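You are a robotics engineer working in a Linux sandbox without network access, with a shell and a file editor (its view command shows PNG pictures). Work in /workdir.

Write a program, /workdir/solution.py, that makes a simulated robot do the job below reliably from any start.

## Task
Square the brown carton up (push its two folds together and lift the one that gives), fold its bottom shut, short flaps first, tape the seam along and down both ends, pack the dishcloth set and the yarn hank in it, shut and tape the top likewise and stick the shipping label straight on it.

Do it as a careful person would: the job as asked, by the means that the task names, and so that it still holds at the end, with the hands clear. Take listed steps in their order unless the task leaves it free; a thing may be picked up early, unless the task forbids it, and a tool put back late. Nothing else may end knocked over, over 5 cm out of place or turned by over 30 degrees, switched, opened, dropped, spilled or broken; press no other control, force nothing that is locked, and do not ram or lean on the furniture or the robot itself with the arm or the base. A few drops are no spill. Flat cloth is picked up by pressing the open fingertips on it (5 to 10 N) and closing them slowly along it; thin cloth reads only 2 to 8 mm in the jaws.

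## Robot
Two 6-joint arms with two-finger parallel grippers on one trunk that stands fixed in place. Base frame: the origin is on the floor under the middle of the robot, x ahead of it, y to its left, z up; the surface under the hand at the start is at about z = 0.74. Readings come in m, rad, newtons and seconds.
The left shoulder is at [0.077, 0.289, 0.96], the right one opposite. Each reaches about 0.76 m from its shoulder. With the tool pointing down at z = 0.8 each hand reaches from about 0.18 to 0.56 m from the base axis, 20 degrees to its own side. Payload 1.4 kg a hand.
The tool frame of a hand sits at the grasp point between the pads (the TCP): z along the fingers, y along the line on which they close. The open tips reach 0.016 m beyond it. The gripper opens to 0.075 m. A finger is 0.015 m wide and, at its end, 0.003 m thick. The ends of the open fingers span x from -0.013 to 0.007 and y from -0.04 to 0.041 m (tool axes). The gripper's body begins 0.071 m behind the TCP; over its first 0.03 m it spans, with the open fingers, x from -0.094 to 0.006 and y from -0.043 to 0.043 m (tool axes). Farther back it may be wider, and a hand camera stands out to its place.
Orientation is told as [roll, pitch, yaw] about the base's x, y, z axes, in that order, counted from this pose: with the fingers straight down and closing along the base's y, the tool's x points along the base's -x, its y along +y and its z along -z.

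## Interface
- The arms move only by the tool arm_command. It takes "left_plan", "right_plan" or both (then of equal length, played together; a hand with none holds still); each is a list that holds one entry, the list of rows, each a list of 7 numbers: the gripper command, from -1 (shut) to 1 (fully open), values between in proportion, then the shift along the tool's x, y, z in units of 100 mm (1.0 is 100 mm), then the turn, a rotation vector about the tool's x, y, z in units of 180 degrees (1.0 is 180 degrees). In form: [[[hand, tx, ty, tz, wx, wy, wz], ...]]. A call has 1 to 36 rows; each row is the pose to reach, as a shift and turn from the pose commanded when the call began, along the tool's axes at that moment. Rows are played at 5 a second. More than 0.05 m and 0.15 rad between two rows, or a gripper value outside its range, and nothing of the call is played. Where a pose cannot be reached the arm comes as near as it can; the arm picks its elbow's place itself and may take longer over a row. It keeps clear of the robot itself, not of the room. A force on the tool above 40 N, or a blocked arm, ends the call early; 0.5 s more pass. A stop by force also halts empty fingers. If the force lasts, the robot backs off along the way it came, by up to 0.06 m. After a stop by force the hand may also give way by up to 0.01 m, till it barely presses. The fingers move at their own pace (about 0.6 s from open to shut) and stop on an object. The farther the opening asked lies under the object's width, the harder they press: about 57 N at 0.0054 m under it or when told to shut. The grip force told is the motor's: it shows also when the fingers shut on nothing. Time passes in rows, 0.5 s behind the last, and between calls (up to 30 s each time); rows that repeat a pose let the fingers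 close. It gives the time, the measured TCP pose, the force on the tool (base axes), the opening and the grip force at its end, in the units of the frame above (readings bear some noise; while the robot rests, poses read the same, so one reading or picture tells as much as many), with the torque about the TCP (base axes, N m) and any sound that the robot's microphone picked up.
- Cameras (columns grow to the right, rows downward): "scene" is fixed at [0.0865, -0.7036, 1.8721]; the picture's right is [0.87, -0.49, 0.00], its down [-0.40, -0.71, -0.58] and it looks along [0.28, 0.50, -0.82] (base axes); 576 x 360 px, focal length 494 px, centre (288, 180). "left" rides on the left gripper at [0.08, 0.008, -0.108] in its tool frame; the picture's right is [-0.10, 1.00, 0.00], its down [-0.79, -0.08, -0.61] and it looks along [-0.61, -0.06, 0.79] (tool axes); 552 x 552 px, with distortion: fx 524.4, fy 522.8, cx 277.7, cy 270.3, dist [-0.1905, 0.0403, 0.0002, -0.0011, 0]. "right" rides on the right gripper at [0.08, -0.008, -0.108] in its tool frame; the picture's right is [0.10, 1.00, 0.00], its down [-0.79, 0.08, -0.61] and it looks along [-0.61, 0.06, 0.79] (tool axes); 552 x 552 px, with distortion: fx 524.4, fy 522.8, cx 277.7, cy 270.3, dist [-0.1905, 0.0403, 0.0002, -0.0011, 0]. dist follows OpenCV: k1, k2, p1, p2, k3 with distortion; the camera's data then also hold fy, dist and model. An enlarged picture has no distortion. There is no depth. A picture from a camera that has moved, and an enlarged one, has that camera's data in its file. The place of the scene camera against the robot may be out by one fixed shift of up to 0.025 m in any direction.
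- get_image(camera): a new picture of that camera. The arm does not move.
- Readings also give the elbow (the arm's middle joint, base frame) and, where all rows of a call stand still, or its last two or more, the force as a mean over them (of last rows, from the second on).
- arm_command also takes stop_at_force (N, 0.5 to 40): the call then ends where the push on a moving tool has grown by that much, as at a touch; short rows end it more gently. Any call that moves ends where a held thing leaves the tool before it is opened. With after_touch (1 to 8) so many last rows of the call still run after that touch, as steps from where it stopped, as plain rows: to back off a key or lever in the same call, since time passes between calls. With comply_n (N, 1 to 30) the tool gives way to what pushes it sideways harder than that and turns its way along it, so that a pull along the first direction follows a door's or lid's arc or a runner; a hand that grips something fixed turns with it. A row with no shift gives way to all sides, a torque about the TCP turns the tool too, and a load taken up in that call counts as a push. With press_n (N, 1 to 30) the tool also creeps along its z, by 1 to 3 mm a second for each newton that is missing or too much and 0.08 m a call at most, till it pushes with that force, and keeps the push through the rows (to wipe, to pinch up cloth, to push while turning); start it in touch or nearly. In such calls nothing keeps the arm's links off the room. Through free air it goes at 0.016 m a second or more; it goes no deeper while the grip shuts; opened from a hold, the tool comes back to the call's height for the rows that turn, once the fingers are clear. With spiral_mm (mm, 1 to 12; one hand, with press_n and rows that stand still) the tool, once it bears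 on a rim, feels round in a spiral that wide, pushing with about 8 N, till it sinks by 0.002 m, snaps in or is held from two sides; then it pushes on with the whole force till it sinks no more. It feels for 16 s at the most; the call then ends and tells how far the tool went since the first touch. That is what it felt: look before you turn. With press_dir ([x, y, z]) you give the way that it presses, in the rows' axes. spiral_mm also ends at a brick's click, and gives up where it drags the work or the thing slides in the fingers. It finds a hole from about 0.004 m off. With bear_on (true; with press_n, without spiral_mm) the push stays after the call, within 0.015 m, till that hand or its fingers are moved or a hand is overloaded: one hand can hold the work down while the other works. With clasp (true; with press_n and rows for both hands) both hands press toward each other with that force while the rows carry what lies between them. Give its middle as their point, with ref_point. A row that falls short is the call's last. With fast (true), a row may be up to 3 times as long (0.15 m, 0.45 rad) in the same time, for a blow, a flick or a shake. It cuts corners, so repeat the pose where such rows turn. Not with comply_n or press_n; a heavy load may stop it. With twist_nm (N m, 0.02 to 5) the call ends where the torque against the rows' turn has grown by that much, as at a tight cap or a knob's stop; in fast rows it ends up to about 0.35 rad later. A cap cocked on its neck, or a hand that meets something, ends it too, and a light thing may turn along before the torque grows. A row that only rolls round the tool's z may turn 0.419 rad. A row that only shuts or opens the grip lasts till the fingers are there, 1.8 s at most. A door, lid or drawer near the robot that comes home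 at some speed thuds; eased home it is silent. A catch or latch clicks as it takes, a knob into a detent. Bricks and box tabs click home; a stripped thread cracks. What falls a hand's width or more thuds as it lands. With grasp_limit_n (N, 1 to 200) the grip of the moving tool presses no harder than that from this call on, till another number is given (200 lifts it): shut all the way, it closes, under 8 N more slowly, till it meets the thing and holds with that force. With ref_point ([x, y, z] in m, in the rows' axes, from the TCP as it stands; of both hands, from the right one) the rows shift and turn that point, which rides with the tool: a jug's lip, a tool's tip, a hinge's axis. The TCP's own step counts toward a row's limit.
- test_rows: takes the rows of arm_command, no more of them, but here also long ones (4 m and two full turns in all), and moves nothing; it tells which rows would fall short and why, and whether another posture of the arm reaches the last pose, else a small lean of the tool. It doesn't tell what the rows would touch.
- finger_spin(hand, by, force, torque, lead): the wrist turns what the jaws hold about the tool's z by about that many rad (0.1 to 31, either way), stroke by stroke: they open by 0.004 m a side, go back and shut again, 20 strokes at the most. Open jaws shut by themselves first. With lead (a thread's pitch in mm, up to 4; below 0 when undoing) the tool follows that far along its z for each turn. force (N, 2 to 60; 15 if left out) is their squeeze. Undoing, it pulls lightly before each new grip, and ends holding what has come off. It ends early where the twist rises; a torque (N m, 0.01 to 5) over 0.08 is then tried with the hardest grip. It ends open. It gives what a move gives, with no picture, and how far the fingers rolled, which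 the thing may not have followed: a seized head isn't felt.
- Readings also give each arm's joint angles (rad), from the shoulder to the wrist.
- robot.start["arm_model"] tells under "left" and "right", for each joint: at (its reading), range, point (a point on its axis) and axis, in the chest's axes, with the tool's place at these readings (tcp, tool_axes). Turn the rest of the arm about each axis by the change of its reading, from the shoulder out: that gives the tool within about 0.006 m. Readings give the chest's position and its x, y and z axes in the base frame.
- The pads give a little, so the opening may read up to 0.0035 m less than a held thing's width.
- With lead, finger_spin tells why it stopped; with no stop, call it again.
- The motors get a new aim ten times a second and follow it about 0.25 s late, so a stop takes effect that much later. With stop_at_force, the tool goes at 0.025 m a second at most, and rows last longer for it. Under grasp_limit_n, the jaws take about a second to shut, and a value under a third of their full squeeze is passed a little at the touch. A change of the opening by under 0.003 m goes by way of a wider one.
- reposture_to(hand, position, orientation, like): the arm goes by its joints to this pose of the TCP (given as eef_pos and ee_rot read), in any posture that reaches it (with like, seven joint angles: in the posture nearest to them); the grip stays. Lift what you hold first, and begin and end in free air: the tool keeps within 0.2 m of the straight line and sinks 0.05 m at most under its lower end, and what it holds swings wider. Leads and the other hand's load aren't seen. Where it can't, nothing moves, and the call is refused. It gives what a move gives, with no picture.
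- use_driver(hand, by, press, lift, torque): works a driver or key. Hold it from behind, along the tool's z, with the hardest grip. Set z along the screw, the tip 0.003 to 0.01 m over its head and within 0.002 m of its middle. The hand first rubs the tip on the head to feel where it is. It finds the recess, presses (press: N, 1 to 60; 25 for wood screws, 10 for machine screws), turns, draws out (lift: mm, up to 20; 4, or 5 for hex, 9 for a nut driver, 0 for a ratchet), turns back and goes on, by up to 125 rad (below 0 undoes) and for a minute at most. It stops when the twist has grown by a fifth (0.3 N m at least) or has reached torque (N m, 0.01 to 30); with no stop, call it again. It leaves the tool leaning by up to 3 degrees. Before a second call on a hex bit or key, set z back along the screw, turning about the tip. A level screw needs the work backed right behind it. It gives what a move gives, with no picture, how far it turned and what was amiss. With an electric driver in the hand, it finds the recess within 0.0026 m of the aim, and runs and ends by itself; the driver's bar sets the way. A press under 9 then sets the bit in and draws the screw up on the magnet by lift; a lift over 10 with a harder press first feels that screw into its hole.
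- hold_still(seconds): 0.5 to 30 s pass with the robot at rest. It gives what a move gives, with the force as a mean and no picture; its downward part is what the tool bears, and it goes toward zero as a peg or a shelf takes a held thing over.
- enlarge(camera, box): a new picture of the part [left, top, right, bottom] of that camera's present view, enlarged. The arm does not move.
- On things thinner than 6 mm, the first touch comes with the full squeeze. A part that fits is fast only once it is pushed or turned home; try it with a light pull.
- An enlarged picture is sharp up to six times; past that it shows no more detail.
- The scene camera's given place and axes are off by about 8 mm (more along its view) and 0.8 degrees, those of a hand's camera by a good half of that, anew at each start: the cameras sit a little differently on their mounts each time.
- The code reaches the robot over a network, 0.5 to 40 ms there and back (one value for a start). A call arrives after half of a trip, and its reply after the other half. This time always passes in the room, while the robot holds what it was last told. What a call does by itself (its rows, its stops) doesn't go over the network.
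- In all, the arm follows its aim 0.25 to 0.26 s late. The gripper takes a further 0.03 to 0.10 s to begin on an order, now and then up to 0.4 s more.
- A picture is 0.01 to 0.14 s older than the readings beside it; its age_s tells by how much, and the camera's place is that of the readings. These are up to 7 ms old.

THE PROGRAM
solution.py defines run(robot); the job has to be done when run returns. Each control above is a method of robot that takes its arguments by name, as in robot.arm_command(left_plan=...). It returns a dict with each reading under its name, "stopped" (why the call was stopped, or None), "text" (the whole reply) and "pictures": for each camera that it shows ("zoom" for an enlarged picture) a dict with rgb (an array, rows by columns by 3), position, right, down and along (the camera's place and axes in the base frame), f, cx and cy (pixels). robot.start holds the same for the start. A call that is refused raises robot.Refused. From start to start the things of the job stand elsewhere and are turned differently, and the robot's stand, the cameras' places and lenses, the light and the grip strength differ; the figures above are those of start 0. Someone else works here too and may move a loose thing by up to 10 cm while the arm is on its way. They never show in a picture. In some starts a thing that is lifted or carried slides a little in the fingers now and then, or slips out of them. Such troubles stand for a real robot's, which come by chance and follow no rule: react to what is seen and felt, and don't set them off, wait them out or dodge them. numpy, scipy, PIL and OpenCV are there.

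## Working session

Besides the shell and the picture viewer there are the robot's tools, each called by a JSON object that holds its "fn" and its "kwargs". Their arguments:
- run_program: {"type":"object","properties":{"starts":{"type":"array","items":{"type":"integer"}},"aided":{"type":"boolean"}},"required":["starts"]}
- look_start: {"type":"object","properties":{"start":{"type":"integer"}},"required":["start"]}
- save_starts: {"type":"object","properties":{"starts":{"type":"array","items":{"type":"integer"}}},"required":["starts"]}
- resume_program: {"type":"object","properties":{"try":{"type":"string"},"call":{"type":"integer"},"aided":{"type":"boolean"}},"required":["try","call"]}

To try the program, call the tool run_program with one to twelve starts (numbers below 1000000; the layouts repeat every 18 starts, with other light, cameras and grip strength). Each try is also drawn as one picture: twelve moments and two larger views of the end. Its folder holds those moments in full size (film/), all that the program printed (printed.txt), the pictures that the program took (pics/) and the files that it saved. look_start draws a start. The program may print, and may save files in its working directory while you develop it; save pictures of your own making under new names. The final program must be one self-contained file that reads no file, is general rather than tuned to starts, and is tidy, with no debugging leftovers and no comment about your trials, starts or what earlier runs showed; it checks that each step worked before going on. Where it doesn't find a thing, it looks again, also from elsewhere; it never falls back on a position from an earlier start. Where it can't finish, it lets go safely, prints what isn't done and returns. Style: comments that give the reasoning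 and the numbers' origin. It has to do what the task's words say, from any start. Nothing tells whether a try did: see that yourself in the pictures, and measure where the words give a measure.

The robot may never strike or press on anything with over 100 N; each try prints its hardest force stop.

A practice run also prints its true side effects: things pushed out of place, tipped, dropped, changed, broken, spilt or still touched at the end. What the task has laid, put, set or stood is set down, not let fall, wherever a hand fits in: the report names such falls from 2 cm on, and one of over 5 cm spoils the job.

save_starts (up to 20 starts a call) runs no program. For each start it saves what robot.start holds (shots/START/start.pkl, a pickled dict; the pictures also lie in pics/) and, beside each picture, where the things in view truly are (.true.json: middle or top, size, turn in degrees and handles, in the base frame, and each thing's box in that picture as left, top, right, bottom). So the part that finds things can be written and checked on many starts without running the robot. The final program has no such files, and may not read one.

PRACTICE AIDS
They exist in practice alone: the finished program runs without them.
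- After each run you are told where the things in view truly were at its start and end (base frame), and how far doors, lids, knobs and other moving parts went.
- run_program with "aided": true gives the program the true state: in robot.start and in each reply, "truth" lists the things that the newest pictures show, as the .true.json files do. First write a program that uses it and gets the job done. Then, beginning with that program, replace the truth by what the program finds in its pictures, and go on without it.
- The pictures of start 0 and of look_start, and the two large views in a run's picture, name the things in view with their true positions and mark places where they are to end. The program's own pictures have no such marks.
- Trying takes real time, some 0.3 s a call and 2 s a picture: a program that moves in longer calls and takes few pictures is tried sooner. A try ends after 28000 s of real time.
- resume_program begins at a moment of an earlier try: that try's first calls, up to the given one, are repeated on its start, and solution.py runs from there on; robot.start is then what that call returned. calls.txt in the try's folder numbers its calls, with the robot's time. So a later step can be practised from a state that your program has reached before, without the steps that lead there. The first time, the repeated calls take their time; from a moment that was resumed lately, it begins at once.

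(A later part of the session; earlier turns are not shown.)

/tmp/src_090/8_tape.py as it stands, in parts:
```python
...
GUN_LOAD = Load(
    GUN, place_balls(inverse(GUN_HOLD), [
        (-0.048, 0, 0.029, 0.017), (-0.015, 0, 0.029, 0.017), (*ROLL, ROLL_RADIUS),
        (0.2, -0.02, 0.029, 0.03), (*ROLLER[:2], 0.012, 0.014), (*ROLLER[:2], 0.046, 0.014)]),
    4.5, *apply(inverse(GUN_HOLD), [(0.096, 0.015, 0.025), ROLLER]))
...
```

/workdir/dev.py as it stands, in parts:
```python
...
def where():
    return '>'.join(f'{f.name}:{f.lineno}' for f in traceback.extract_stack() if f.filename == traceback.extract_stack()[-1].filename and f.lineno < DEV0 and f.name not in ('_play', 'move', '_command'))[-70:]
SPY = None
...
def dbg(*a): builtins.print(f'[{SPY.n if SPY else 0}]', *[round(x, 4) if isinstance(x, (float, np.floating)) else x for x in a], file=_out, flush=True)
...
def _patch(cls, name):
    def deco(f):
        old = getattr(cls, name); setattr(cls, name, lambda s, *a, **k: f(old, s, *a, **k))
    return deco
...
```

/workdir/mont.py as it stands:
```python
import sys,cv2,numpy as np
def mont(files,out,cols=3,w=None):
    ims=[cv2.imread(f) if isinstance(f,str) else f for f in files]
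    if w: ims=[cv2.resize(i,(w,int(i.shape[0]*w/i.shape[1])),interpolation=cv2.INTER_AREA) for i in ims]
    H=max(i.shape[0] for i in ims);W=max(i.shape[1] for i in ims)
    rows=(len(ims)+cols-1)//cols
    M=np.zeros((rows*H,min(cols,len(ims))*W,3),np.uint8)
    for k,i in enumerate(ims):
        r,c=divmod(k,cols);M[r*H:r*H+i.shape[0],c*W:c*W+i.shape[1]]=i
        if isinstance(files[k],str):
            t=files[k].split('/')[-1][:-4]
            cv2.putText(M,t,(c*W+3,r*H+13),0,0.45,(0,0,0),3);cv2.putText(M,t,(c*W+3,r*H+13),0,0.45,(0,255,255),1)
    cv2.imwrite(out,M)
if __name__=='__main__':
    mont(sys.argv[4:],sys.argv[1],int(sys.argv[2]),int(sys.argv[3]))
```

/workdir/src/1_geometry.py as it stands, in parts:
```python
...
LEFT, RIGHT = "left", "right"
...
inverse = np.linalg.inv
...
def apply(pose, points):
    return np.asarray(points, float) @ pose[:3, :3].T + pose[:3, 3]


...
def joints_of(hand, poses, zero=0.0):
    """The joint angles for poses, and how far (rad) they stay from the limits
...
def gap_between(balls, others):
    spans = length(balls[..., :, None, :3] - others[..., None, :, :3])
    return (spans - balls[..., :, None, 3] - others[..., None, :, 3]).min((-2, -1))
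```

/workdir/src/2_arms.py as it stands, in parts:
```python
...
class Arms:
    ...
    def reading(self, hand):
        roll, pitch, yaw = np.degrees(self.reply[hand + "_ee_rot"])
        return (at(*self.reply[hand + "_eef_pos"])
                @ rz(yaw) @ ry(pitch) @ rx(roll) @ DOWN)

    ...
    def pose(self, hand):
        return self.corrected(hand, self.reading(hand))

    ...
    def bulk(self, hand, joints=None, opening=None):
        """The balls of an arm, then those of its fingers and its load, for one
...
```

{"fn": "run_program", "kwargs": {"starts": [128,126,130,129,122,125], "aided": true}}

```text
start 128: the program ran to its end; ended at 1123 s after 502 calls; force stops 0; side effects: none; picture: runs/093_start128/film.png
truly, at the start (base frame, m): brown carton middle [0.295, 0.138, 0.742], turned -72.0 degrees; dishcloth set middle [0.302, 0.361, 0.765], turned -144.0 degrees; brown carton inside top [0.253, 0.124, 0.818], turned -72.0 degrees; yarn hank middle [0.493, 0.282, 0.766], turned -100.0 degrees; shipping label middle [0.472, -0.368, 0.815], turned -78.0 degrees; brown carton back bottom flap middle [0.257, -0.032, 0.751], turned to 0.0 degrees (shut 90.0, open 0.0); brown carton back wall middle [0.341, -0.005, 0.751], turned to 178.0 degrees (shut 90.0, open 0.0); brown carton front bottom flap middle [0.211, 0.11, 0.742], turned to 0.0 degrees (shut 90.0, open 0.0); brown carton back top flap middle [0.426, 0.022, 0.751], turned to 0.0 degrees (shut 90.0, open 0.0); brown carton left top flap middle [0.365, 0.197, 0.748], turned to 0.0 degrees (shut 90.0, open 0.0); brown carton left bottom flap middle [0.204, 0.145, 0.748], turned to 0.0 degrees (shut 90.0, open 0.0); brown carton left wall middle [0.284, 0.171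, 0.748], turned to 2.0 degrees (shut 90.0, open 0.0); brown carton front top flap middle [0.38, 0.165, 0.742], turned to 0.0 degrees (shut 90.0, open 0.0); pattern card middle [0.688, 0.41, 0.88], turned -90.0 degrees; carton leaflet middle [0.7, -0.049, 0.873], turned -88.0 degrees
truly, at the end (base frame, m): brown carton middle [0.489, -0.03, 0.792], turned -96.0 degrees; shipping label middle [0.388, -0.021, 0.845], turned -5.0 degrees; brown carton left top flap middle [0.42, 0.051, 0.839], turned to 89.8 degrees (shut 90.0, open 0.0); brown carton back top flap middle [0.374, -0.019, 0.843], turned to 90.2 degrees (shut 90.0, open 0.0); brown carton left wall middle [0.423, 0.089, 0.792], turned to 89.9 degrees (shut 90.0, open 0.0); brown carton front top flap middle [0.451, -0.026, 0.843], turned to 90.1 degrees (shut 90.0, open 0.0); brown carton back wall middle [0.336, -0.015, 0.792], turned to 90.1 degrees (shut 90.0, open 0.0); brown carton right top flap middle [0.405, -0.096, 0.839], turned to 89.8 degrees (shut 90.0, open 0.0); brown carton right wall middle [0.402, -0.134, 0.792], turned to 89.9 degrees (shut 90.0, open 0.0)
truly, parts that move: brown carton back bottom flap turns from 90 (shut) to 0 (open) degrees: 0 at the start, 0 to 90.3 on the way, 90 at the end; brown carton back wall turns from 90 (shut) to 0 (open) degrees: 178 at the start, 45 to 178 on the way, 90.1 at the end; brown carton front bottom flap turns from 90 (shut) to 0 (open) degrees: 0 at the start, -1.7 to 90.3 on the way, 90 at the end; brown carton back top flap turns from 90 (shut) to 0 (open) degrees: 0 at the start, -2.4 to 90.3 on the way, 90.2 at the end; brown carton left top flap turns from 90 (shut) to 0 (open) degrees: 0 at the start, 0 to 118.1 on the way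, 89.8 at the end; brown carton left bottom flap turns from 90 (shut) to 0 (open) degrees: 0 at the start, -0.1 to 115.9 on the way, 89.7 at the end; brown carton left wall turns from 90 (shut) to 0 (open) degrees: 2 at the start, 2 to 135 on the way, 89.9 at the end; brown carton front top flap turns from 90 (shut) to 0 (open) degrees: 0 at the start, -3.9 to 90.3 on the way, 90.1 at the end

start 126: the program ran to its end; ended at 1265 s after 578 calls; force stops 0; side effects: none; picture: runs/093_start126/film.png
truly, at the start (base frame, m): brown carton middle [0.488, -0.075, 0.742], turned -70.0 degrees; dishcloth set middle [0.402, 0.171, 0.765], turned -100.0 degrees; brown carton inside top [0.446, -0.09, 0.818], turned -70.0 degrees; yarn hank middle [0.6, 0.201, 0.766], turned -78.0 degrees; shipping label middle [0.603, -0.386, 0.815], turned -78.0 degrees; brown carton back bottom flap middle [0.454, -0.246, 0.751], turned to 0.0 degrees (shut 90.0, open 0.0); brown carton front bottom flap middle [0.404, -0.104, 0.742], turned to 0.0 degrees (shut 90.0, open 0.0); brown carton left bottom flap middle [0.396, -0.07, 0.748], turned to 0.0 degrees (shut 90.0, open 0.0); brown carton right bottom flap middle [0.47, -0.277, 0.744], turned to -0.0 degrees (shut 90.0, open 0.0); brown carton back wall middle [0.538, -0.216, 0.751], turned to 178.0 degrees (shut 90.0, open 0.0); brown carton left wall middle [0.476, -0.042, 0.748], turned to 2.0 degrees (shut 90.0, open 0.0); brown carton back top flap middle [0.622, -0.186, 0.751], turned to 0.0 degrees (shut 90.0, open 0.0); brown carton front top flap middle [0.571, -0.045, 0.742], turned to 0.0 degrees (shut 90.0, open 0.0); brown carton left top flap middle [0.556, -0.013, 0.748], turned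 to 0.0 degrees (shut 90.0, open 0.0); label feeder middle [0.629, -0.38, 0.777], turned -78.0 degrees; red tape gun middle [0.419, -0.508, 0.769], turned -74.0 degrees
truly, at the end (base frame, m): brown carton middle [0.495, -0.055, 0.792], turned -119.0 degrees; dishcloth set middle [0.389, -0.008, 0.772], turned 61.0 degrees; shipping label middle [0.408, 0.003, 0.845], turned -28.0 degrees; brown carton back top flap middle [0.394, 0.002, 0.843], turned to 90.1 degrees (shut 90.0, open 0.0); brown carton left top flap middle [0.464, 0.047, 0.839], turned to 89.8 degrees (shut 90.0, open 0.0); brown carton back wall middle [0.361, 0.021, 0.792], turned to 90.1 degrees (shut 90.0, open 0.0); brown carton front top flap middle [0.462, -0.036, 0.843], turned to 90.1 degrees (shut 90.0, open 0.0); brown carton left wall middle [0.483, 0.08, 0.792], turned to 89.9 degrees (shut 90.0, open 0.0); brown carton right top flap middle [0.392, -0.081, 0.839], turned to 89.8 degrees (shut 90.0, open 0.0); brown carton right wall middle [0.373, -0.115, 0.792], turned to 89.9 degrees (shut 90.0, open 0.0); brown carton right bottom flap middle [0.392, -0.081, 0.745], turned to 89.7 degrees (shut 90.0, open 0.0); red tape gun middle [0.417, -0.506, 0.769], turned -79.0 degrees
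truly, parts that move: brown carton back bottom flap turns from 90 (shut) to 0 (open) degrees: 0 at the start, 0 to 90.3 on the way, 90 at the end; brown carton front bottom flap turns from 90 (shut) to 0 (open) degrees: 0 at the start, 0 to 90.3 on the way, 90 at the end; brown carton left bottom flap turns from 90 (shut) to 0 (open) degrees: 0 at the start, 0 to 115.2 on the way, 89.7 at the end; brown carton right bottom flap turns from 90 (shut) to 0 (open) degrees: -0 at the start, -0 to 109.4 on the way, 89.7 at the end; brown carton back wall turns from 90 (shut) to 0 (open) degrees: 178 at the start, 45 to 178 on the way, 90.1 at the end; brown carton left wall turns from 90 (shut) to 0 (open) degrees: 2 at the start, 2 to 135 on the way, 89.9 at the end; brown carton back top flap turns from 90 (shut) to 0 (open) degrees: 0 at the start, -1.5 to 90.3 on the way, 90.1 at the end; brown carton front top flap turns from 90 (shut) to 0 (open) degrees: 0 at the start, -3.1 to 90.3 on the way, 90.1 at the end

start 130: the program ran to its end; ended at 1156 s after 505 calls; force stops 1, the hardest at 40 N; side effects: none; picture: runs/093_start130/film.png
truly, at the start (base frame, m): brown carton middle [0.463, 0.165, 0.742], turned -90.0 degrees; dishcloth set middle [0.412, 0.483, 0.765], turned -130.0 degrees; brown carton inside top [0.418, 0.165, 0.818], turned -90.0 degrees; yarn hank middle [0.565, 0.487, 0.766], turned -111.0 degrees; shipping label middle [0.588, -0.26, 0.815], turned -90.0 degrees; brown carton back bottom flap middle [0.374, 0.015, 0.751], turned to 0.0 degrees (shut 90.0, open 0.0); brown carton back wall middle [0.463, 0.015, 0.751], turned to 178.0 degrees (shut 90.0, open 0.0); brown carton front bottom flap middle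 [0.374, 0.165, 0.742], turned to 0.0 degrees (shut 90.0, open 0.0); brown carton left bottom flap middle [0.378, 0.2, 0.748], turned to 0.0 degrees (shut 90.0, open 0.0); brown carton left wall middle [0.463, 0.2, 0.748], turned to 2.0 degrees (shut 90.0, open 0.0); brown carton back top flap middle [0.552, 0.015, 0.751], turned to 0.0 degrees (shut 90.0, open 0.0); red tape gun middle [0.397, -0.284, 0.769], turned -80.0 degrees; brown carton front top flap middle [0.552, 0.165, 0.742], turned to 0.0 degrees (shut 90.0, open 0.0); brown carton left top flap middle [0.548, 0.2, 0.748], turned to 0.0 degrees (shut 90.0, open 0.0)
truly, at the end (base frame, m): brown carton middle [0.519, 0.015, 0.792], turned -89.0 degrees; shipping label middle [0.419, 0.004, 0.845], turned 1.0 degrees; brown carton left top flap middle [0.441, 0.087, 0.839], turned to 89.9 degrees (shut 90.0, open 0.0); brown carton back top flap middle [0.404, 0.012, 0.843], turned to 90.2 degrees (shut 90.0, open 0.0); brown carton left wall middle [0.44, 0.125, 0.792], turned to 89.8 degrees (shut 90.0, open 0.0); brown carton front top flap middle [0.481, 0.014, 0.843], turned to 90.1 degrees (shut 90.0, open 0.0); brown carton back wall middle [0.365, 0.012, 0.792], turned to 90.2 degrees (shut 90.0, open 0.0); brown carton right top flap middle [0.444, -0.06, 0.839], turned to 89.9 degrees (shut 90.0, open 0.0); red tape gun middle [0.396, -0.287, 0.769], turned -80.0 degrees; brown carton right wall middle [0.444, -0.099, 0.792], turned to 89.8 degrees (shut 90.0, open 0.0)
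truly, parts that move: brown carton back bottom flap turns from 90 (shut) to 0 (open) degrees: 0 at the start, 0 to 90.3 on the way, 90 at the end; brown carton back wall turns from 90 (shut) to 0 (open) degrees: 178 at the start, 45 to 178 on the way, 90.2 at the end; brown carton front bottom flap turns from 90 (shut) to 0 (open) degrees: 0 at the start, 0 to 90.3 on the way, 90 at the end; brown carton left bottom flap turns from 90 (shut) to 0 (open) degrees: 0 at the start, 0 to 115.6 on the way, 89.7 at the end; brown carton left wall turns from 90 (shut) to 0 (open) degrees: 2 at the start, 2 to 135 on the way, 89.8 at the end; brown carton back top flap turns from 90 (shut) to 0 (open) degrees: 0 at the start, -1.2 to 90.3 on the way, 90.2 at the end; brown carton front top flap turns from 90 (shut) to 0 (open) degrees: 0 at the start, -2.4 to 90.3 on the way, 90.1 at the end; brown carton left top flap turns from 90 (shut) to 0 (open) degrees: 0 at the start, -0.4 to 117.8 on the way, 89.9 at the end

start 129: the program ran to its end; ended at 1192 s after 533 calls; force stops 0; side effects: none; picture: runs/093_start129/film.png
truly, at the start (base frame, m): dishcloth set middle [0.229, 0.252, 0.765], turned -49.0 degrees; brown carton inside top [0.2, -0.019, 0.818], turned -86.0 degrees; yarn hank middle [0.458, 0.224, 0.766], turned -104.0 degrees; shipping label middle [0.435, -0.453, 0.815], turned -80.0 degrees; label feeder middle [0.46, -0.448, 0.777], turned -80.0 degrees; brown carton right top flap middle [0.341, -0.195, 0.744], turned to -0.0 degrees (shut 90.0, open 0.0); brown carton back top flap middle [0.342, -0.16, 0.751], turned to 0.0 degrees (shut 90.0, open 0.0); brown carton left top flap middle [0.327, 0.024, 0.748],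 turned to 0.0 degrees (shut 90.0, open 0.0); red tape gun middle [0.275, -0.448, 0.769], turned -79.0 degrees; brown carton left wall middle [0.242, 0.019, 0.748], turned to 2.0 degrees (shut 90.0, open 0.0); brown carton front top flap middle [0.333, -0.011, 0.742], turned to 0.0 degrees (shut 90.0, open 0.0); brown carton back wall middle [0.254, -0.166, 0.751], turned to 178.0 degrees (shut 90.0, open 0.0); brown carton left bottom flap middle [0.157, 0.014, 0.748], turned to 0.0 degrees (shut 90.0, open 0.0); brown carton back bottom flap middle [0.165, -0.171, 0.751], turned to 0.0 degrees (shut 90.0, open 0.0); carton leaflet middle [0.698, -0.094, 0.873], turned -89.0 degrees; pattern card middle [0.688, 0.31, 0.88], turned -90.0 degrees
truly, at the end (base frame, m): brown carton middle [0.504, -0.022, 0.792], turned -92.0 degrees; shipping label middle [0.407, -0.015, 0.845], turned -2.0 degrees; brown carton left top flap middle [0.429, 0.054, 0.839], turned to 89.9 degrees (shut 90.0, open 0.0); brown carton back top flap middle [0.389, -0.019, 0.843], turned to 90.2 degrees (shut 90.0, open 0.0); brown carton left wall middle [0.431, 0.092, 0.792], turned to 89.9 degrees (shut 90.0, open 0.0); brown carton front top flap middle [0.466, -0.021, 0.843], turned to 90.2 degrees (shut 90.0, open 0.0); brown carton right top flap middle [0.425, -0.093, 0.839], turned to 89.9 degrees (shut 90.0, open 0.0); brown carton back wall middle [0.35, -0.017, 0.792], turned to 90.2 degrees (shut 90.0, open 0.0); brown carton right wall middle [0.423, -0.132, 0.792], turned to 89.9 degrees (shut 90.0, open 0.0); label feeder middle [0.46, -0.448, 0.777], turned -80.0 degrees; red tape gun middle [0.284, -0.448, 0.769], turned -80.0 degrees
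truly, parts that move: brown carton right top flap turns from 90 (shut) to 0 (open) degrees: -0 at the start, -0 to 108.5 on the way, 89.9 at the end; brown carton back top flap turns from 90 (shut) to 0 (open) degrees: 0 at the start, -3.5 to 90.3 on the way, 90.2 at the end; brown carton left top flap turns from 90 (shut) to 0 (open) degrees: 0 at the start, 0 to 115.5 on the way, 89.9 at the end; brown carton left wall turns from 90 (shut) to 0 (open) degrees: 2 at the start, 2 to 135 on the way, 89.9 at the end; brown carton front top flap turns from 90 (shut) to 0 (open) degrees: 0 at the start, -2.7 to 90.3 on the way, 90.2 at the end; brown carton back wall turns from 90 (shut) to 0 (open) degrees: 178 at the start, 45 to 178 on the way, 90.2 at the end; brown carton left bottom flap turns from 90 (shut) to 0 (open) degrees: 0 at the start, 0 to 115 on the way, 89.7 at the end; brown carton back bottom flap turns from 90 (shut) to 0 (open) degrees: 0 at the start, 0 to 90.3 on the way, 90 at the end

start 122: the program ran to its end; ended at 1232 s after 543 calls; force stops 0; side effects: none; picture: runs/093_start122/film.png
truly, at the start (base frame, m): brown carton middle [0.31, 0.038, 0.742], turned -66.0 degrees; dishcloth set middle [0.256, 0.36, 0.765], turned -56.0 degrees; brown carton inside top [0.269, 0.02, 0.818], turned -66.0 degrees; yarn hank middle [0.504, 0.258, 0.766], turned 77.0 degrees; shipping label middle [0.449, -0.315, 0.815], turned -110.0 degrees; brown carton left top flap middle [0.373, 0.104, 0.748], turned to 0.0 degrees (shut 90.0, open 0.0); brown carton left wall middle [0.296, 0.07, 0.748], turned to 2.0 degrees (shut 90.0, open 0.0); brown carton front top flap middle [0.391, 0.074, 0.742], turned to 0.0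 degrees (shut 90.0, open 0.0); brown carton back bottom flap middle [0.29, -0.135, 0.751], turned to 0.0 degrees (shut 90.0, open 0.0); brown carton front bottom flap middle [0.229, 0.002, 0.742], turned to 0.0 degrees (shut 90.0, open 0.0); brown carton back wall middle [0.371, -0.099, 0.751], turned to 178.0 degrees (shut 90.0, open 0.0); brown carton left bottom flap middle [0.218, 0.035, 0.748], turned to 0.0 degrees (shut 90.0, open 0.0); brown carton right bottom flap middle [0.307, -0.166, 0.744], turned to -0.0 degrees (shut 90.0, open 0.0); brown carton back top flap middle [0.452, -0.063, 0.751], turned to 0.0 degrees (shut 90.0, open 0.0); red tape gun middle [0.263, -0.358, 0.769], turned -76.0 degrees; label feeder middle [0.473, -0.324, 0.777], turned -110.0 degrees
truly, at the end (base frame, m): brown carton middle [0.484, -0.056, 0.792], turned -119.0 degrees; dishcloth set middle [0.384, 0.003, 0.772], turned -120.0 degrees; shipping label middle [0.395, -0.008, 0.845], turned -28.0 degrees; brown carton right top flap middle [0.381, -0.084, 0.839], turned to 89.8 degrees (shut 90.0, open 0.0); brown carton front top flap middle [0.451, -0.038, 0.843], turned to 90.1 degrees (shut 90.0, open 0.0); brown carton left top flap middle [0.452, 0.046, 0.839], turned to 89.8 degrees (shut 90.0, open 0.0); brown carton back top flap middle [0.383, 0.0, 0.843], turned to 90.1 degrees (shut 90.0, open 0.0); brown carton right wall middle [0.363, -0.117, 0.792], turned to 90.0 degrees (shut 90.0, open 0.0); brown carton back wall middle [0.35, 0.018, 0.792], turned to 90.0 degrees (shut 90.0, open 0.0); brown carton left wall middle [0.471, 0.079, 0.792], turned to 90.0 degrees (shut 90.0, open 0.0); label feeder middle [0.473, -0.324, 0.777], turned -110.0 degrees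; red tape gun middle [0.285, -0.359, 0.769], turned -76.0 degrees; carton leaflet middle [0.694, -0.036, 0.873], turned -85.0 degrees
truly, parts that move: brown carton left top flap turns from 90 (shut) to 0 (open) degrees: 0 at the start, -1.5 to 118 on the way, 89.8 at the end; brown carton left wall turns from 90 (shut) to 0 (open) degrees: 2 at the start, 2 to 135 on the way, 90 at the end; brown carton front top flap turns from 90 (shut) to 0 (open) degrees: 0 at the start, -5 to 90.3 on the way, 90.1 at the end; brown carton back bottom flap turns from 90 (shut) to 0 (open) degrees: 0 at the start, 0 to 90.3 on the way, 90 at the end; brown carton front bottom flap turns from 90 (shut) to 0 (open) degrees: 0 at the start, -1.1 to 90.3 on the way, 90 at the end; brown carton back wall turns from 90 (shut) to 0 (open) degrees: 178 at the start, 45 to 178 on the way, 90 at the end; brown carton left bottom flap turns from 90 (shut) to 0 (open) degrees: 0 at the start, 0 to 115.8 on the way, 89.7 at the end; brown carton right bottom flap turns from 90 (shut) to 0 (open) degrees: -0 at the start, -0 to 110.4 on the way, 89.7 at the end

start 125: the program ran to its end; ended at 1175 s after 534 calls; force stops 1, the hardest at 40 N; side effects: none; picture: runs/093_start125/film.png
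truly, at the start (base frame, m): brown carton middle [0.478, 0.118, 0.742], turned -83.0 degrees; dishcloth set middle [0.352, 0.443, 0.765], turned 96.0 degrees; brown carton inside top [0.433, 0.113, 0.818], turned -83.0 degrees; yarn hank middle [0.535, 0.359, 0.766], turned -34.0 degrees; shipping label middle [0.528, -0.208, 0.815], turned -121.0 degrees; brown carton back bottom flap middle [0.407, -0.041, 0.751], turned to 0.0 degrees (shut 90.0, open 0.0); brown carton right bottom flap middle [0.415, -0.075, 0.744], turned to -0.0 degrees (shut 90.0, open 0.0); brown carton front bottom flap middle [0.389, 0.108, 0.742], turned to 0.0 degrees (shut 90.0, open 0.0); brown carton left bottom flap middle [0.389, 0.143, 0.748], turned to 0.0 degrees (shut 90.0, open 0.0); brown carton back wall middle [0.495, -0.031, 0.751], turned to 178.0 degrees (shut 90.0, open 0.0); brown carton left wall middle [0.474, 0.153, 0.748], turned to 2.0 degrees (shut 90.0, open 0.0); brown carton back top flap middle [0.583, -0.021, 0.751], turned to 0.0 degrees (shut 90.0, open 0.0); brown carton front top flap middle [0.566, 0.128, 0.742], turned to 0.0 degrees (shut 90.0, open 0.0); label feeder middle [0.55, -0.221, 0.777], turned -121.0 degrees; brown carton left top flap middle [0.558, 0.163, 0.748], turned to 0.0 degrees (shut 90.0, open 0.0); red tape gun middle [0.354, -0.331, 0.769], turned -77.0 degrees
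truly, at the end (base frame, m): brown carton middle [0.497, 0.088, 0.792], turned -114.0 degrees; dishcloth set middle [0.387, 0.129, 0.772], turned -114.0 degrees; shipping label middle [0.403, 0.126, 0.845], turned -23.0 degrees; brown carton left top flap middle [0.457, 0.187, 0.839], turned to 89.8 degrees (shut 90.0, open 0.0); brown carton back top flap middle [0.391, 0.135, 0.843], turned to 90.2 degrees (shut 90.0, open 0.0); brown carton front top flap middle [0.462, 0.104, 0.843], turned to 90.1 degrees (shut 90.0, open 0.0); brown carton left wall middle [0.472, 0.222, 0.792], turned to 89.9 degrees (shut 90.0, open 0.0); brown carton back wall middle [0.357, 0.151, 0.792], turned to 90.1 degrees (shut 90.0, open 0.0); brown carton right top flap middle [0.397, 0.052, 0.839], turned to 89.9 degrees (shut 90.0, open 0.0); brown carton right wall middle [0.381, 0.017, 0.792], turned to 89.9 degrees (shut 90.0, open 0.0); red tape gun middle [0.351, -0.332, 0.769], turned -76.0 degrees; label feeder middle [0.551, -0.221, 0.777], turned -121.0 degrees
truly, parts that move: brown carton back bottom flap turns from 90 (shut) to 0 (open) degrees: 0 at the start, 0 to 90.3 on the way, 90 at the end; brown carton right bottom flap turns from 90 (shut) to 0 (open) degrees: -0 at the start, -0 to 112.8 on the way, 89.7 at the end; brown carton front bottom flap turns from 90 (shut) to 0 (open) degrees: 0 at the start, 0 to 90.3 on the way, 90 at the end; brown carton left bottom flap turns from 90 (shut) to 0 (open) degrees: 0 at the start, 0 to 116.4 on the way, 89.7 at the end; brown carton back wall turns from 90 (shut) to 0 (open) degrees: 178 at the start, 45 to 178 on the way, 90.1 at the end; brown carton left wall turns from 90 (shut) to 0 (open) degrees: 2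 at the start, 2 to 135 on the way, 89.9 at the end; brown carton back top flap turns from 90 (shut) to 0 (open) degrees: 0 at the start, -2.4 to 90.3 on the way, 90.2 at the end; brown carton front top flap turns from 90 (shut) to 0 (open) degrees: 0 at the start, -2.7 to 90.3 on the way, 90.1 at the end
Setback: stopped in row 3 (left hand): the held thing left the tool; the commanded pose is now the measured one
```

```bash
cd /workdir; for s in 128 126 130 129 122 125; do echo "== $s"; grep -h "spots\|lying \[\|standing \[\| tape left\| tape right\|SETBACK\|stopped\|WARN\|DONE\|FAILED\|sq (31\|sq (40" runs/093_start$s/out.txt | cut -c1-135; done
```

```text
== 128
[1] WARN choose peer:1158 l [0.0, 0.0, 0.4] spare 0.34 gap -0.032 arm 0.0s
[112] spots (0.42, -0.02, -1.5) (0.4, 0.05, 3.7) (0.415, 0.055, 0.0)
[126] WARN choose slide:1658 r [0.03, 0.1, 0.0] spare 0.68 gap -0.005 beam 0.1s
[152] sq (31, 14) [-0.002  0.111  0.002] [-0.002 -0.238  0.074] 10.1 -11.1  31 
[153] sq (40, 9) [-0.002  0.112  0.003] [-0.001 -0.227  0.091] 6.5 -8.5  39 
[176] carton (0.422, 0.103, 1.8) lying [88.238] iou 0.937 0.795 T mid(.422,.096,.819,1.3) fw[.422,.097,.742]-89 t0 wall 89 b[0,0,0,0] t
[201] WARN choose easiest:1883 l [-12.0] spare 0.05 gap 0.000 carton 0.0s
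[292] tape left [0.372 0.172 0.2   0.225 0.245 0.205]
[294] tape right [0.576 0.416 0.472 0.534 0.574 0.585]
[376] WARN choose easiest:1883 l [-12.0] spare 0.05 gap 0.000 carton 0.0s
[403] WARN route attempt:2317>tape:2459>bring:2435>carry:1811>travel:582 left carton -0.0007 ends -0.0007 33 1.2255
[411] WARN route 2>see_carton:1235>carton_view:1204>stand_back:1148>park:597>travel:582 left carton -0.0011 ends -0.0007 18 0.819
[468] tape left [0.412 0.255 0.239 0.224 0.196 0.16 ]
[470] tape right [0.584 0.438 0.492 0.538 0.577 0.593]
[502] == DONE t 1122.9 T mid(.412,-0.021,.792,-4.8) fw[.489,-0.028,.792]-96 t90 wall 90 b[90,-,-,90] t[90,90,90,90]
== 126
[110] spots (0.42, -0.02, -1.5) (0.4, 0.05, 3.7) (0.415, 0.055, 0.0)
[149] sq (31, 14) [-0.001  0.112 -0.001] [-0.004 -0.24   0.074] 11.9 -10.7  31 
[150] sq (40, 9) [-0.002  0.113 -0.001] [-0.004 -0.228  0.092] 6.3 -7.4  39 
[183] WARN choose _best_way:1421 l [0.545, (0.0, -0.001, 180.0)] spare -0.26 gap -0.027 carton 0.1s
[183] WARN route p:2393>make_room:2384>take_item:1494>take:1479>line_up:1465>travel:582 left carton -0.0236 ends -0.0236 31 4.7076
[185] WARN reach attempt:2317>square_up:2393>make_room:2384>take_item:1494>take:1481 left [0.12 1.37 0.24 1.58 1.54 1.86] -0.0871
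[187] WARN reach attempt:2317>square_up:2393>make_room:2384>take_item:1500 left [0.11 1.47 0.24 1.53 1.54 1.87] -0.1281
[198] carton (0.417, 0.088, -1.2) lying [70.935] iou 0.973 0.633 T fw[.412,.086,.742]-91 t0 wall 72 b[0,-,0,0] t[1,-,0,0]
[210] WARN route _up:2425>square_up:2397>fold_over:1750>_stop_left_fold:1695>travel:582 left carton -0.0129 ends -0.0129 24 1.0855
[263] WARN choose easiest:1883 l [-12.0] spare 0.11 gap 0.000 carton 0.0s
[356] tape left [0.395 0.193 0.223 0.2   0.114 0.09 ]
[358] tape right [0.624 0.455 0.529 0.564 0.604 0.538]
[439] WARN choose easiest:1883 l [-12.0] spare 0.13 gap 0.000 carton 0.0s
[468] WARN route attempt:2317>tape:2459>bring:2435>carry:1811>travel:582 left carton -0.0007 ends -0.0007 33 0.9034
[533] tape left [0.395 0.287 0.251 0.205 0.128 0.087]
[535] tape right [0.622 0.453 0.519 0.575 0.607 0.555]
[578] == DONE t 1264.8 T mid(.42,-0.022,.792,-29.4) fw[.487,-0.059,.792]-119 t90 wall 90 b[90,90,90,90] t[90,90,90,90]
== 130
[1] WARN route >plan:2370>survey:1259>locate:1170>stand_back:1148>park:597>travel:582 left walls -0.0496 ends -0.0629 7 0.0068
[106] spots (0.44, 0.01, 0.7) (0.42, 0.05, 3.7) (0.445, 0.16, 0.0)
[123] !! attempt:2317>square_up:2404>push_folds_together:1709>_run:422 stopped stopped in row 6 (right hand): the force on the tool pas
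[128] sq (31, 14) [0.002 0.111 0.002] [-0.015 -0.25   0.066] 11.0 -13.1  27 
[129] sq (40, 9) [0.002 0.11  0.003] [-0.009 -0.237  0.088] 7.7 -9.4  36 
[145] WARN reach attempt:2317>square_up:2397>fold_over:1767 left [-0.45  1.36  0.69  1.58  0.82 -0.66] -0.0432
[166] carton (0.468, 0.213, -0.1) lying [84.593] iou 0.984 0.750 T fw[.467,.21,.742]-90 t0 wall 86 b[0,-,0,0] t[1,-,0,0]
[167] WARN choose carry:1806 l [60.0, 51.0, 1.0] spare 0.07 gap -0.003 dishcloth set 0.3s
[167] WARN route attempt:2317>turn_bottom_up:2426>tumble:2414>carry:1811>travel:582 left dishcloth set -0.0075 ends -0.0075 19 4.0429
[192] WARN choose easiest:1883 l [-12.0] spare 0.15 gap 0.000 carton 0.0s
[288] tape left [0.483 0.287 0.278 0.225 0.147 0.107]
[291] tape right [0.627 0.488 0.549 0.594 0.613 0.644]
[308] WARN choose carry:1806 r [50.0, 69.0, 1.0] spare 0.11 gap -0.002 label 0.2s
[374] WARN choose easiest:1883 l [-12.0] spare 0.14 gap 0.000 carton 0.0s
[454] WARN choose carry:1806 r [15.0, 36.0, 1.0] spare 0.14 gap 0.001 label 0.3s
[468] tape left [0.611 0.241 0.269 0.259 0.188 0.111]
[471] tape right [0.651 0.494 0.558 0.598 0.62  0.642]
[505] == DONE t 1155.3 T mid(.438,.014,.792,1.0) fw[.515,.016,.792]-89 t90 wall 90 b[90,-,90,90] t[90,90,90,90]
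== 129
[106] spots (0.42, -0.02, -1.5) (0.4, 0.05, 3.7) (0.415, 0.055, 0.0)
[169] sq (31, 14) [-0.001  0.112 -0.001] [-0.    -0.24   0.074] 11.5 -10.4  31 
[170] sq (40, 9) [-0.002  0.112 -0.   ] [-0.    -0.228  0.091] 4.8 -7.3  38 
[204] carton (0.425, 0.105, -3.2) lying [90.] iou 0.991 0.601 T mid(.424,.106,.819,-2.8) fw[.424,.103,.742]-93 t0 wall 92 b[0,0,0,0] t[
[230] WARN choose easiest:1883 l [-12.0] spare 0.14 gap 0.000 carton 0.0s
[322] tape left [0.275 0.516 0.531 0.549 0.563 0.583]
[324] tape right [0.403 0.618 0.638 0.651 0.675 0.655]
[405] WARN choose easiest:1883 r [65.0] spare 0.04 gap 0.028 carton 0.0s
[405] WARN choose easiest:1883 l [-12.0] spare 0.15 gap 0.000 carton 0.0s
[433] WARN route attempt:2317>tape:2459>bring:2435>carry:1811>travel:582 left carton -0.0007 ends -0.0007 32 1.0093
[499] tape left [0.286 0.539 0.559 0.576 0.587 0.6  ]
[501] tape right [0.387 0.593 0.641 0.662 0.691 0.655]
[502] WARN choose plan:2168 r [-90.0] spare 0.51 gap -0.006 tape gun 0.0s
[504] WARN choose _best_way:1421 r [0.0, (-0.056, 0.0, 90.0)] spare 0.51 gap -0.006 tape gun 0.0s
[533] == DONE t 1192.0 T mid(.422,-0.017,.792,-2.0) fw[.499,-0.019,.792]-92 t90 wall 90 b[90,-,-,90] t[90,90,90,90]
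== 122
[112] spots (0.41, -0.02, -1.5) (0.395, 0.05, 3.7) (0.4, 0.085, 0.0)
[154] sq (31, 14) [0.    0.107 0.003] [-0.008 -0.247  0.066] 10.4 -13.2  26 
[155] sq (40, 9) [0.    0.108 0.003] [-0.007 -0.235  0.086] 4.8 -8.2  35 
[179] carton (0.411, 0.134, -1.1) lying [85.095] iou 0.935 0.723 T fw[.409,.132,.742]-90 t0 wall 87 b[0,-,0,0] t[1,-,-,0]
[205] WARN choose easiest:1883 l [-12.0] spare 0.04 gap 0.000 carton 0.0s
[234] WARN route attempt:2317>tape:2459>bring:2435>carry:1811>travel:582 left carton -0.0007 ends -0.0007 32 1.0817
[318] tape left [0.33  0.186 0.164 0.186 0.171 0.146]
[320] tape right [0.534 0.562 0.607 0.624 0.648 0.644]
[338] WARN choose carry:1806 r [45.0, 45.0, 1.0] spare 0.07 gap 0.004 label 0.3s
[401] WARN choose easiest:1883 r [65.0] spare 0.04 gap 0.028 carton 0.0s
[401] WARN choose easiest:1883 l [-12.0] spare 0.07 gap 0.000 carton 0.0s
[430] WARN route attempt:2317>tape:2459>bring:2435>carry:1811>travel:582 left carton -0.0007 ends -0.0007 41 1.659
[440] WARN route 2>see_carton:1235>carton_view:1204>stand_back:1148>park:597>travel:582 left carton -0.0019 ends -0.0007 18 0.6595
[498] tape left [0.355 0.282 0.244 0.216 0.2   0.181]
[500] tape right [0.595 0.573 0.61  0.637 0.663 0.655]
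[543] == DONE t 1231.6 T mid(.41,-0.014,.792,-29.2) fw[.477,-0.052,.792]-119 t90 wall 90 b[90,90,90,90] t[90,90,90,90]
== 125
[1] WARN route >plan:2370>survey:1259>locate:1170>stand_back:1148>park:597>travel:582 left walls -0.0423 ends -0.0534 7 0.0089
[106] spots (0.42, 0.04, 3.0) (0.4, 0.05, 3.7) (0.4, 0.16, 0.0)
[127] !! attempt:2317>square_up:2399>make_room:2385>set_down:1553>_run:422 stopped stopped in row 3 (left hand): the held thing left th
[127] SETBACK square_up:2399>make_room:2385>set_down:1553 stopped in row 3 (left hand): the held thing left the tool; the commanded pos
[151] !! attempt:2317>square_up:2404>push_folds_together:1709>_run:422 stopped stopped in row 7 (right hand): the force on the tool pas
[156] sq (31, 14) [-0.     0.111  0.002] [-0.011 -0.249  0.067] 11.6 -13.9  27 
[157] sq (40, 9) [-0.     0.111  0.002] [-0.01  -0.238  0.085] 6.3 -8.3  34 
[173] WARN reach attempt:2317>square_up:2397>fold_over:1767 left [-0.41  1.27  0.91  1.6   0.92 -0.89] -0.0617
[193] carton (0.424, 0.203, -2.8) lying [84.787] iou 0.987 0.808 T fw[.422,.2,.742]-92 t0 wall 87 b[0,-,1,0] t[1,-,0,-1]
[219] WARN choose easiest:1883 l [-12.0] spare 0.10 gap 0.000 carton 0.0s
[312] tape left [0.31  0.221 0.169 0.104 0.132 0.258]
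[314] tape right [0.416 0.584 0.625 0.659 0.666 0.667]
[330] WARN choose carry:1806 r [50.0, 63.0, -1.0] spare -0.01 gap -0.003 label 0.3s
[395] WARN choose easiest:1883 l [-12.0] spare 0.10 gap 0.000 carton 0.0s
[424] WARN route attempt:2317>tape:2459>bring:2435>carry:1811>travel:582 left carton -0.0007 ends -0.0007 33 1.141
[488] tape left [0.301 0.202 0.155 0.114 0.129 0.224]
[490] tape right [0.503 0.587 0.629 0.655 0.661 0.673]
[534] == DONE t 1175.1 T mid(.419,.122,.792,-24.2) fw[.49,.09,.792]-114 t90 wall 90 b[90,-,90,90] t[90,90,90,90]
```

```bash
cd /workdir && cat runs/090_start130/printed.txt; ls runs/090_start130/pics | grep png | awk -F_ '$1>230' | tr '\n' ' '
```

```text
Setback: stopped in row 2 (right hand): the arm was blocked (hand on something outside); the commanded pose is now the measured one
Setback: the tape had a gap, and another strip has been laid
Setback: the tape had a gap, and another strip has been laid
The carton is packed, taped and labelled.
231_zoom.png 234_zoom.png 241_zoom.png 242_zoom.png 246_zoom.png 269_zoom.png 270_zoom.png 274_zoom.png 282_zoom.png 284_zoom.png 290_right.png 295_left.png 319_right.png 321_zoom.png 324_zoom.png 333_zoom.png 335_left.png 337_left.png 338_zoom.png 341_zoom.png 349_zoom.png 351_zoom.png 356_right.png 362_left.png 385_right.png 391_zoom.png 395_zoom.png 403_zoom.png 405_left.png 407_left.png 408_zoom.png 411_zoom.png 419_zoom.png 421_zoom.png 426_right.png 431_left.png 455_right.png 461_zoom.png 464_zoom.png 472_zoom.png 475_left.png 478_right.png 480_zoom.png 483_zoom.png 492_zoom.png 493_zoom.png 498_zoom.png 506_zoom.png 507_zoom.png 509_left.png 515_zoom.png 516_left.png 522_left.png 524_zoom.png 526_left.png 531_zoom.png 532_left.png 539_left.png 541_zoom.png 545_zoom.png 551_zoom.png 552_zoom.png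 556_zoom.png 579_zoom.png 580_zoom.png 583_zoom.png 592_zoom.png 594_zoom.png 600_right.png 605_left.png 628_right.png 630_zoom.png 634_zoom.png 643_zoom.png 645_left.png 648_right.png 650_zoom.png 653_right.png 659_zoom.png 660_left.png 679_zoom.png 680_zoom.png 
```

```bash
cd /workdir && rm -f v/a.png && P=runs/090_start130/pics && python3 mont.py v/a.png 4 380 $P/295_left.png $P/335_left.png $P/362_left.png $P/405_left.png $P/431_left.png $P/475_left.png $P/605_left.png $P/645_left.png; grep "seam\|roll" runs/093_start130/out.txt | cut -c1-150 | head -24
```

```text
[247] seam 0.0 -0.005 0.4607
[249] roll (-0.058, 0, 6, 0) [-0.    -0.125 -0.062] [ 0.412 -7.381 -4.6  ] [-0.004  0.067  0.006]
[250] !! attempt:2317>tape:2463>lay:2086>roll:2075>_run:422 heard rip
[250] roll (0.017, 0, 0, 0) [-0.    -0.1    0.014] [ 2.832 -3.046 -1.7  ] [-0.005  0.066  0.007]
[251] !! attempt:2317>tape:2463>lay:2088>roll:2075>_run:422 heard rip, rip, rip
[251] roll (0.012, 0, 2, -7) [ 0.008 -0.028  0.017] [ 3.112 -2.743  4.5  ] [-0.005  0.066  0.007]
[255] !! attempt:2317>tape:2463>lay:2092>roll:2075>_run:422 heard rip, rip, rip, rip
[256] !! attempt:2317>tape:2463>lay:2092>roll:2075>_run:433>_run:422 heard rip, rip
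[256] roll (0.012, 54, 0, -7) [0.002 0.075 0.017] [ 0.303 -0.28   5.   ] [0.055 0.025 0.006]
[257] !! attempt:2317>tape:2463>lay:2093>roll:2075>_run:422 heard rip
[257] roll (-0.02, 54, -2, 0) [ 0.002  0.125 -0.019] [ 0.906  2.267 -2.5  ] [0.055 0.025 0.006]
[258] !! attempt:2317>tape:2463>lay:2095>roll:2075>_run:422 heard rip
[258] roll (-0.058, 47, -8, -1) [ 0.004  0.125 -0.06 ] [ 0.369  8.013 -2.3  ] [0.055 0.025 0.006]
[259] !! attempt:2317>tape:2463>lay:2099>roll:2075>_run:422 heard snap
[259] roll (-0.058, 30, -6, 0) [ 0.008  0.126 -0.048] [ 0.113  7.127 -3.2  ] [0.055 0.023 0.006]
[260] roll (-0.055, 38, 0, 0) [ 0.     0.147 -0.056] [-1.621 -1.54  -4.9  ] [0.055 0.024 0.005]
[427] seam -0.003 -0.003 0.5191
[429] !! attempt:2317>tape:2463>lay:2084>roll:2075>_run:422 heard rip
[429] roll (-0.058, 0, 6, 0) [-0.005 -0.125 -0.062] [ 1.952 -7.432 -3.6  ] [-0.003  0.068  0.007]
[430] !! attempt:2317>tape:2463>lay:2086>roll:2075>_run:422 heard snap, rip
[430] roll (0.017, 0, 0, 0) [-0.007 -0.1    0.013] [ 2.198 -1.555 -2.9  ] [-0.004  0.067  0.007]
[431] !! attempt:2317>tape:2463>lay:2088>roll:2075>_run:422 heard rip, rip, rip
[431] roll (0.012, 0, 2, -7) [ 0.003 -0.029  0.016] [ 0.445 -1.975  4.   ] [-0.004  0.067  0.007]
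[435] !! attempt:2317>tape:2463>lay:2092>roll:2075>_run:422 heard rip, rip, rip, rip
```

View /workdir/v/a.png

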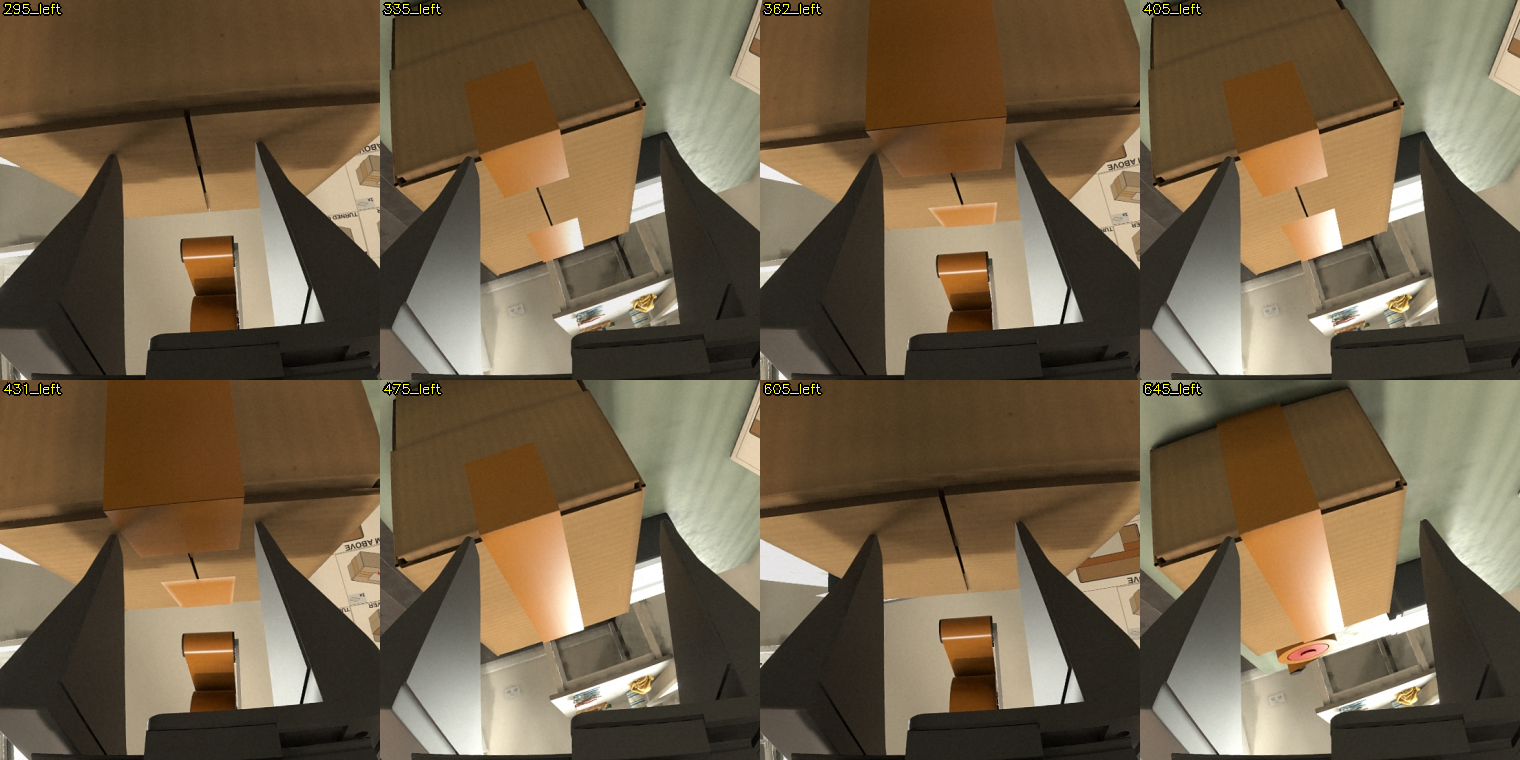

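```bash
cd /workdir && cat > /tmp/x5.py <<'E'

TOPF=[]
@_patch(Taping,'lay')
def _(old,s,top):
    TOPF[:]=[top]; return old(s,top)
@_patch(Arms,'_play')
def _(old,s,commands,**o):
    if o or 'roll' not in where(): return old(s,commands,**o)
    k=5; I=inverse(TOPF[0])
    for i in range(0,len(commands),k):
        played=old(s,commands[i:i+k])
        r=apply(I@s.pose(RIGHT),GUN_LOAD.contact)
        if r[2]>0:
            h=s.reply.get('heard'); SPY.get_image(camera='right'); T=SPY.truth['red tape gun']
            c,hd=apply(I,T['centre']),apply(I,T['handles'][0])
            dbg('W',(1000*r).round(),'F',(I[:3,:3]@s.reply['right_force']).round(1),'true x %.0f %.0f -> %.0f'%(1000*hd[0],1000*c[0],1000*(hd[0]+2.5*(c[0]-hd[0]))),'q',joints_of(RIGHT,s.reading(RIGHT))[0].round(2),'armgap %.3f'%gap_between(s.bulk(RIGHT,joints_of(RIGHT,s.pose(RIGHT))[0]),s.bulk(LEFT)),h)
        if s.reply['stopped'] or played<k: return i+played
    return len(commands)
E
grep "STEP 5" runs/093_start130/out.txt; X=/tmp/x5.py python3 build.py 5 runs/093_start130/ck5
```

```text
[218] == STEP 5 taping the bottom t 435.1 cpu 41
UNKNOWN lastindex _play 498
UNKNOWN cost calibration 1061
```

{"fn": "resume_program", "kwargs": {"try": "093_start130", "call": 218, "aided": true}}

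```text
start 130: the program ran to its end; ended at 567 s after 81 calls; force stops 1, the hardest at 40 N; side effects: tape gun is still touched; picture: runs/094_start130/film.png
truly, at the start (base frame, m): brown carton middle [0.463, 0.165, 0.742], turned -90.0 degrees; dishcloth set middle [0.412, 0.483, 0.765], turned -130.0 degrees; brown carton inside top [0.418, 0.165, 0.818], turned -90.0 degrees; yarn hank middle [0.565, 0.487, 0.766], turned -111.0 degrees; shipping label middle [0.588, -0.26, 0.815], turned -90.0 degrees; brown carton back bottom flap middle [0.374, 0.015, 0.751], turned to 0.0 degrees (shut 90.0, open 0.0); brown carton back wall middle [0.463, 0.015, 0.751], turned to 178.0 degrees (shut 90.0, open 0.0); brown carton front bottom flap middle [0.374, 0.165, 0.742], turned to 0.0 degrees (shut 90.0, open 0.0); brown carton left bottom flap middle [0.378, 0.2, 0.748], turned to 0.0 degrees (shut 90.0, open 0.0); brown carton left wall middle [0.463, 0.2, 0.748], turned to 2.0 degrees (shut 90.0, open 0.0); brown carton back top flap middle [0.552, 0.015, 0.751], turned to 0.0 degrees (shut 90.0, open 0.0); red tape gun middle [0.397, -0.284, 0.769], turned -80.0 degrees; brown carton front top flap middle [0.552, 0.165, 0.742], turned to 0.0 degrees (shut 90.0, open 0.0); brown carton left top flap middle [0.548, 0.2, 0.748], turned to 0.0 degrees (shut 90.0, open 0.0)
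truly, at the end (base frame, m): brown carton middle [0.407, -0.062, 0.866], turned -32.0 degrees; dishcloth set middle [0.432, 0.527, 0.765], turned -120.0 degrees; brown carton inside top [0.448, 0.002, 0.911], turned -32.0 degrees; yarn hank middle [0.335, 0.571, 0.766], turned -119.0 degrees; shipping label middle [0.588, -0.26, 0.815], turned -90.0 degrees; red tape gun middle [0.297, 0.04, 1.132], turned -29.0 degrees; brown carton back bottom flap middle [0.468, 0.035, 0.917], turned to 90.2 degrees (shut 90.0, open 0.0); brown carton left bottom flap middle [0.385, 0.042, 0.913], turned to 89.9 degrees (shut 90.0, open 0.0); brown carton back wall middle [0.489, 0.068, 0.866], turned to 90.1 degrees (shut 90.0, open 0.0); brown carton front bottom flap middle [0.427, -0.03, 0.917], turned to 90.3 degrees (shut 90.0, open 0.0); brown carton right bottom flap middle [0.51, -0.037, 0.913], turned to 89.9 degrees (shut 90.0, open 0.0); brown carton left wall middle [0.353, 0.062, 0.866], turned to 89.9 degrees (shut 90.0, open 0.0); brown carton right wall middle [0.542, -0.057, 0.866], turned to 89.9 degrees (shut 90.0, open 0.0); brown carton left top flap middle [0.354, 0.062, 0.782], turned to 0.8 degrees (shut 90.0, open 0.0); brown carton front top flap middle [0.407, -0.062, 0.778], turned to 1.4 degrees (shut 90.0, open 0.0); brown carton right top flap middle [0.542, -0.057, 0.782], turned to 0.0 degrees (shut 90.0, open 0.0)
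truly, parts that move: brown carton back bottom flap turns from 90 (shut) to 0 (open) degrees: 0 at the start, 0 to 90.3 on the way, 90.2 at the end; brown carton back wall turns from 90 (shut) to 0 (open) degrees: 178 at the start, 45 to 178 on the way, 90.1 at the end; brown carton front bottom flap turns from 90 (shut) to 0 (open) degrees: 0 at the start, 0 to 90.3 on the way, 90.3 at the end; brown carton left bottom flap turns from 90 (shut) to 0 (open) degrees: 0 at the start, 0 to 115.6 on the way, 89.9 at the end; brown carton left wall turns from 90 (shut) to 0 (open) degrees: 2 at the start, 2 to 135 on the way, 89.9 at the end; brown carton back top flap turns from 90 (shut) to 0 (open) degrees: 0 at the start, -2 to 2.1 on the way, -1.3 at the end; brown carton front top flap turns from 90 (shut) to 0 (open) degrees: 0 at the start, -0.5 to 3.5 on the way, 1.4 at the end; brown carton left top flap turns from 90 (shut) to 0 (open) degrees: 0 at the start, 0 to 5.1 on the way, 0.8 at the end
```

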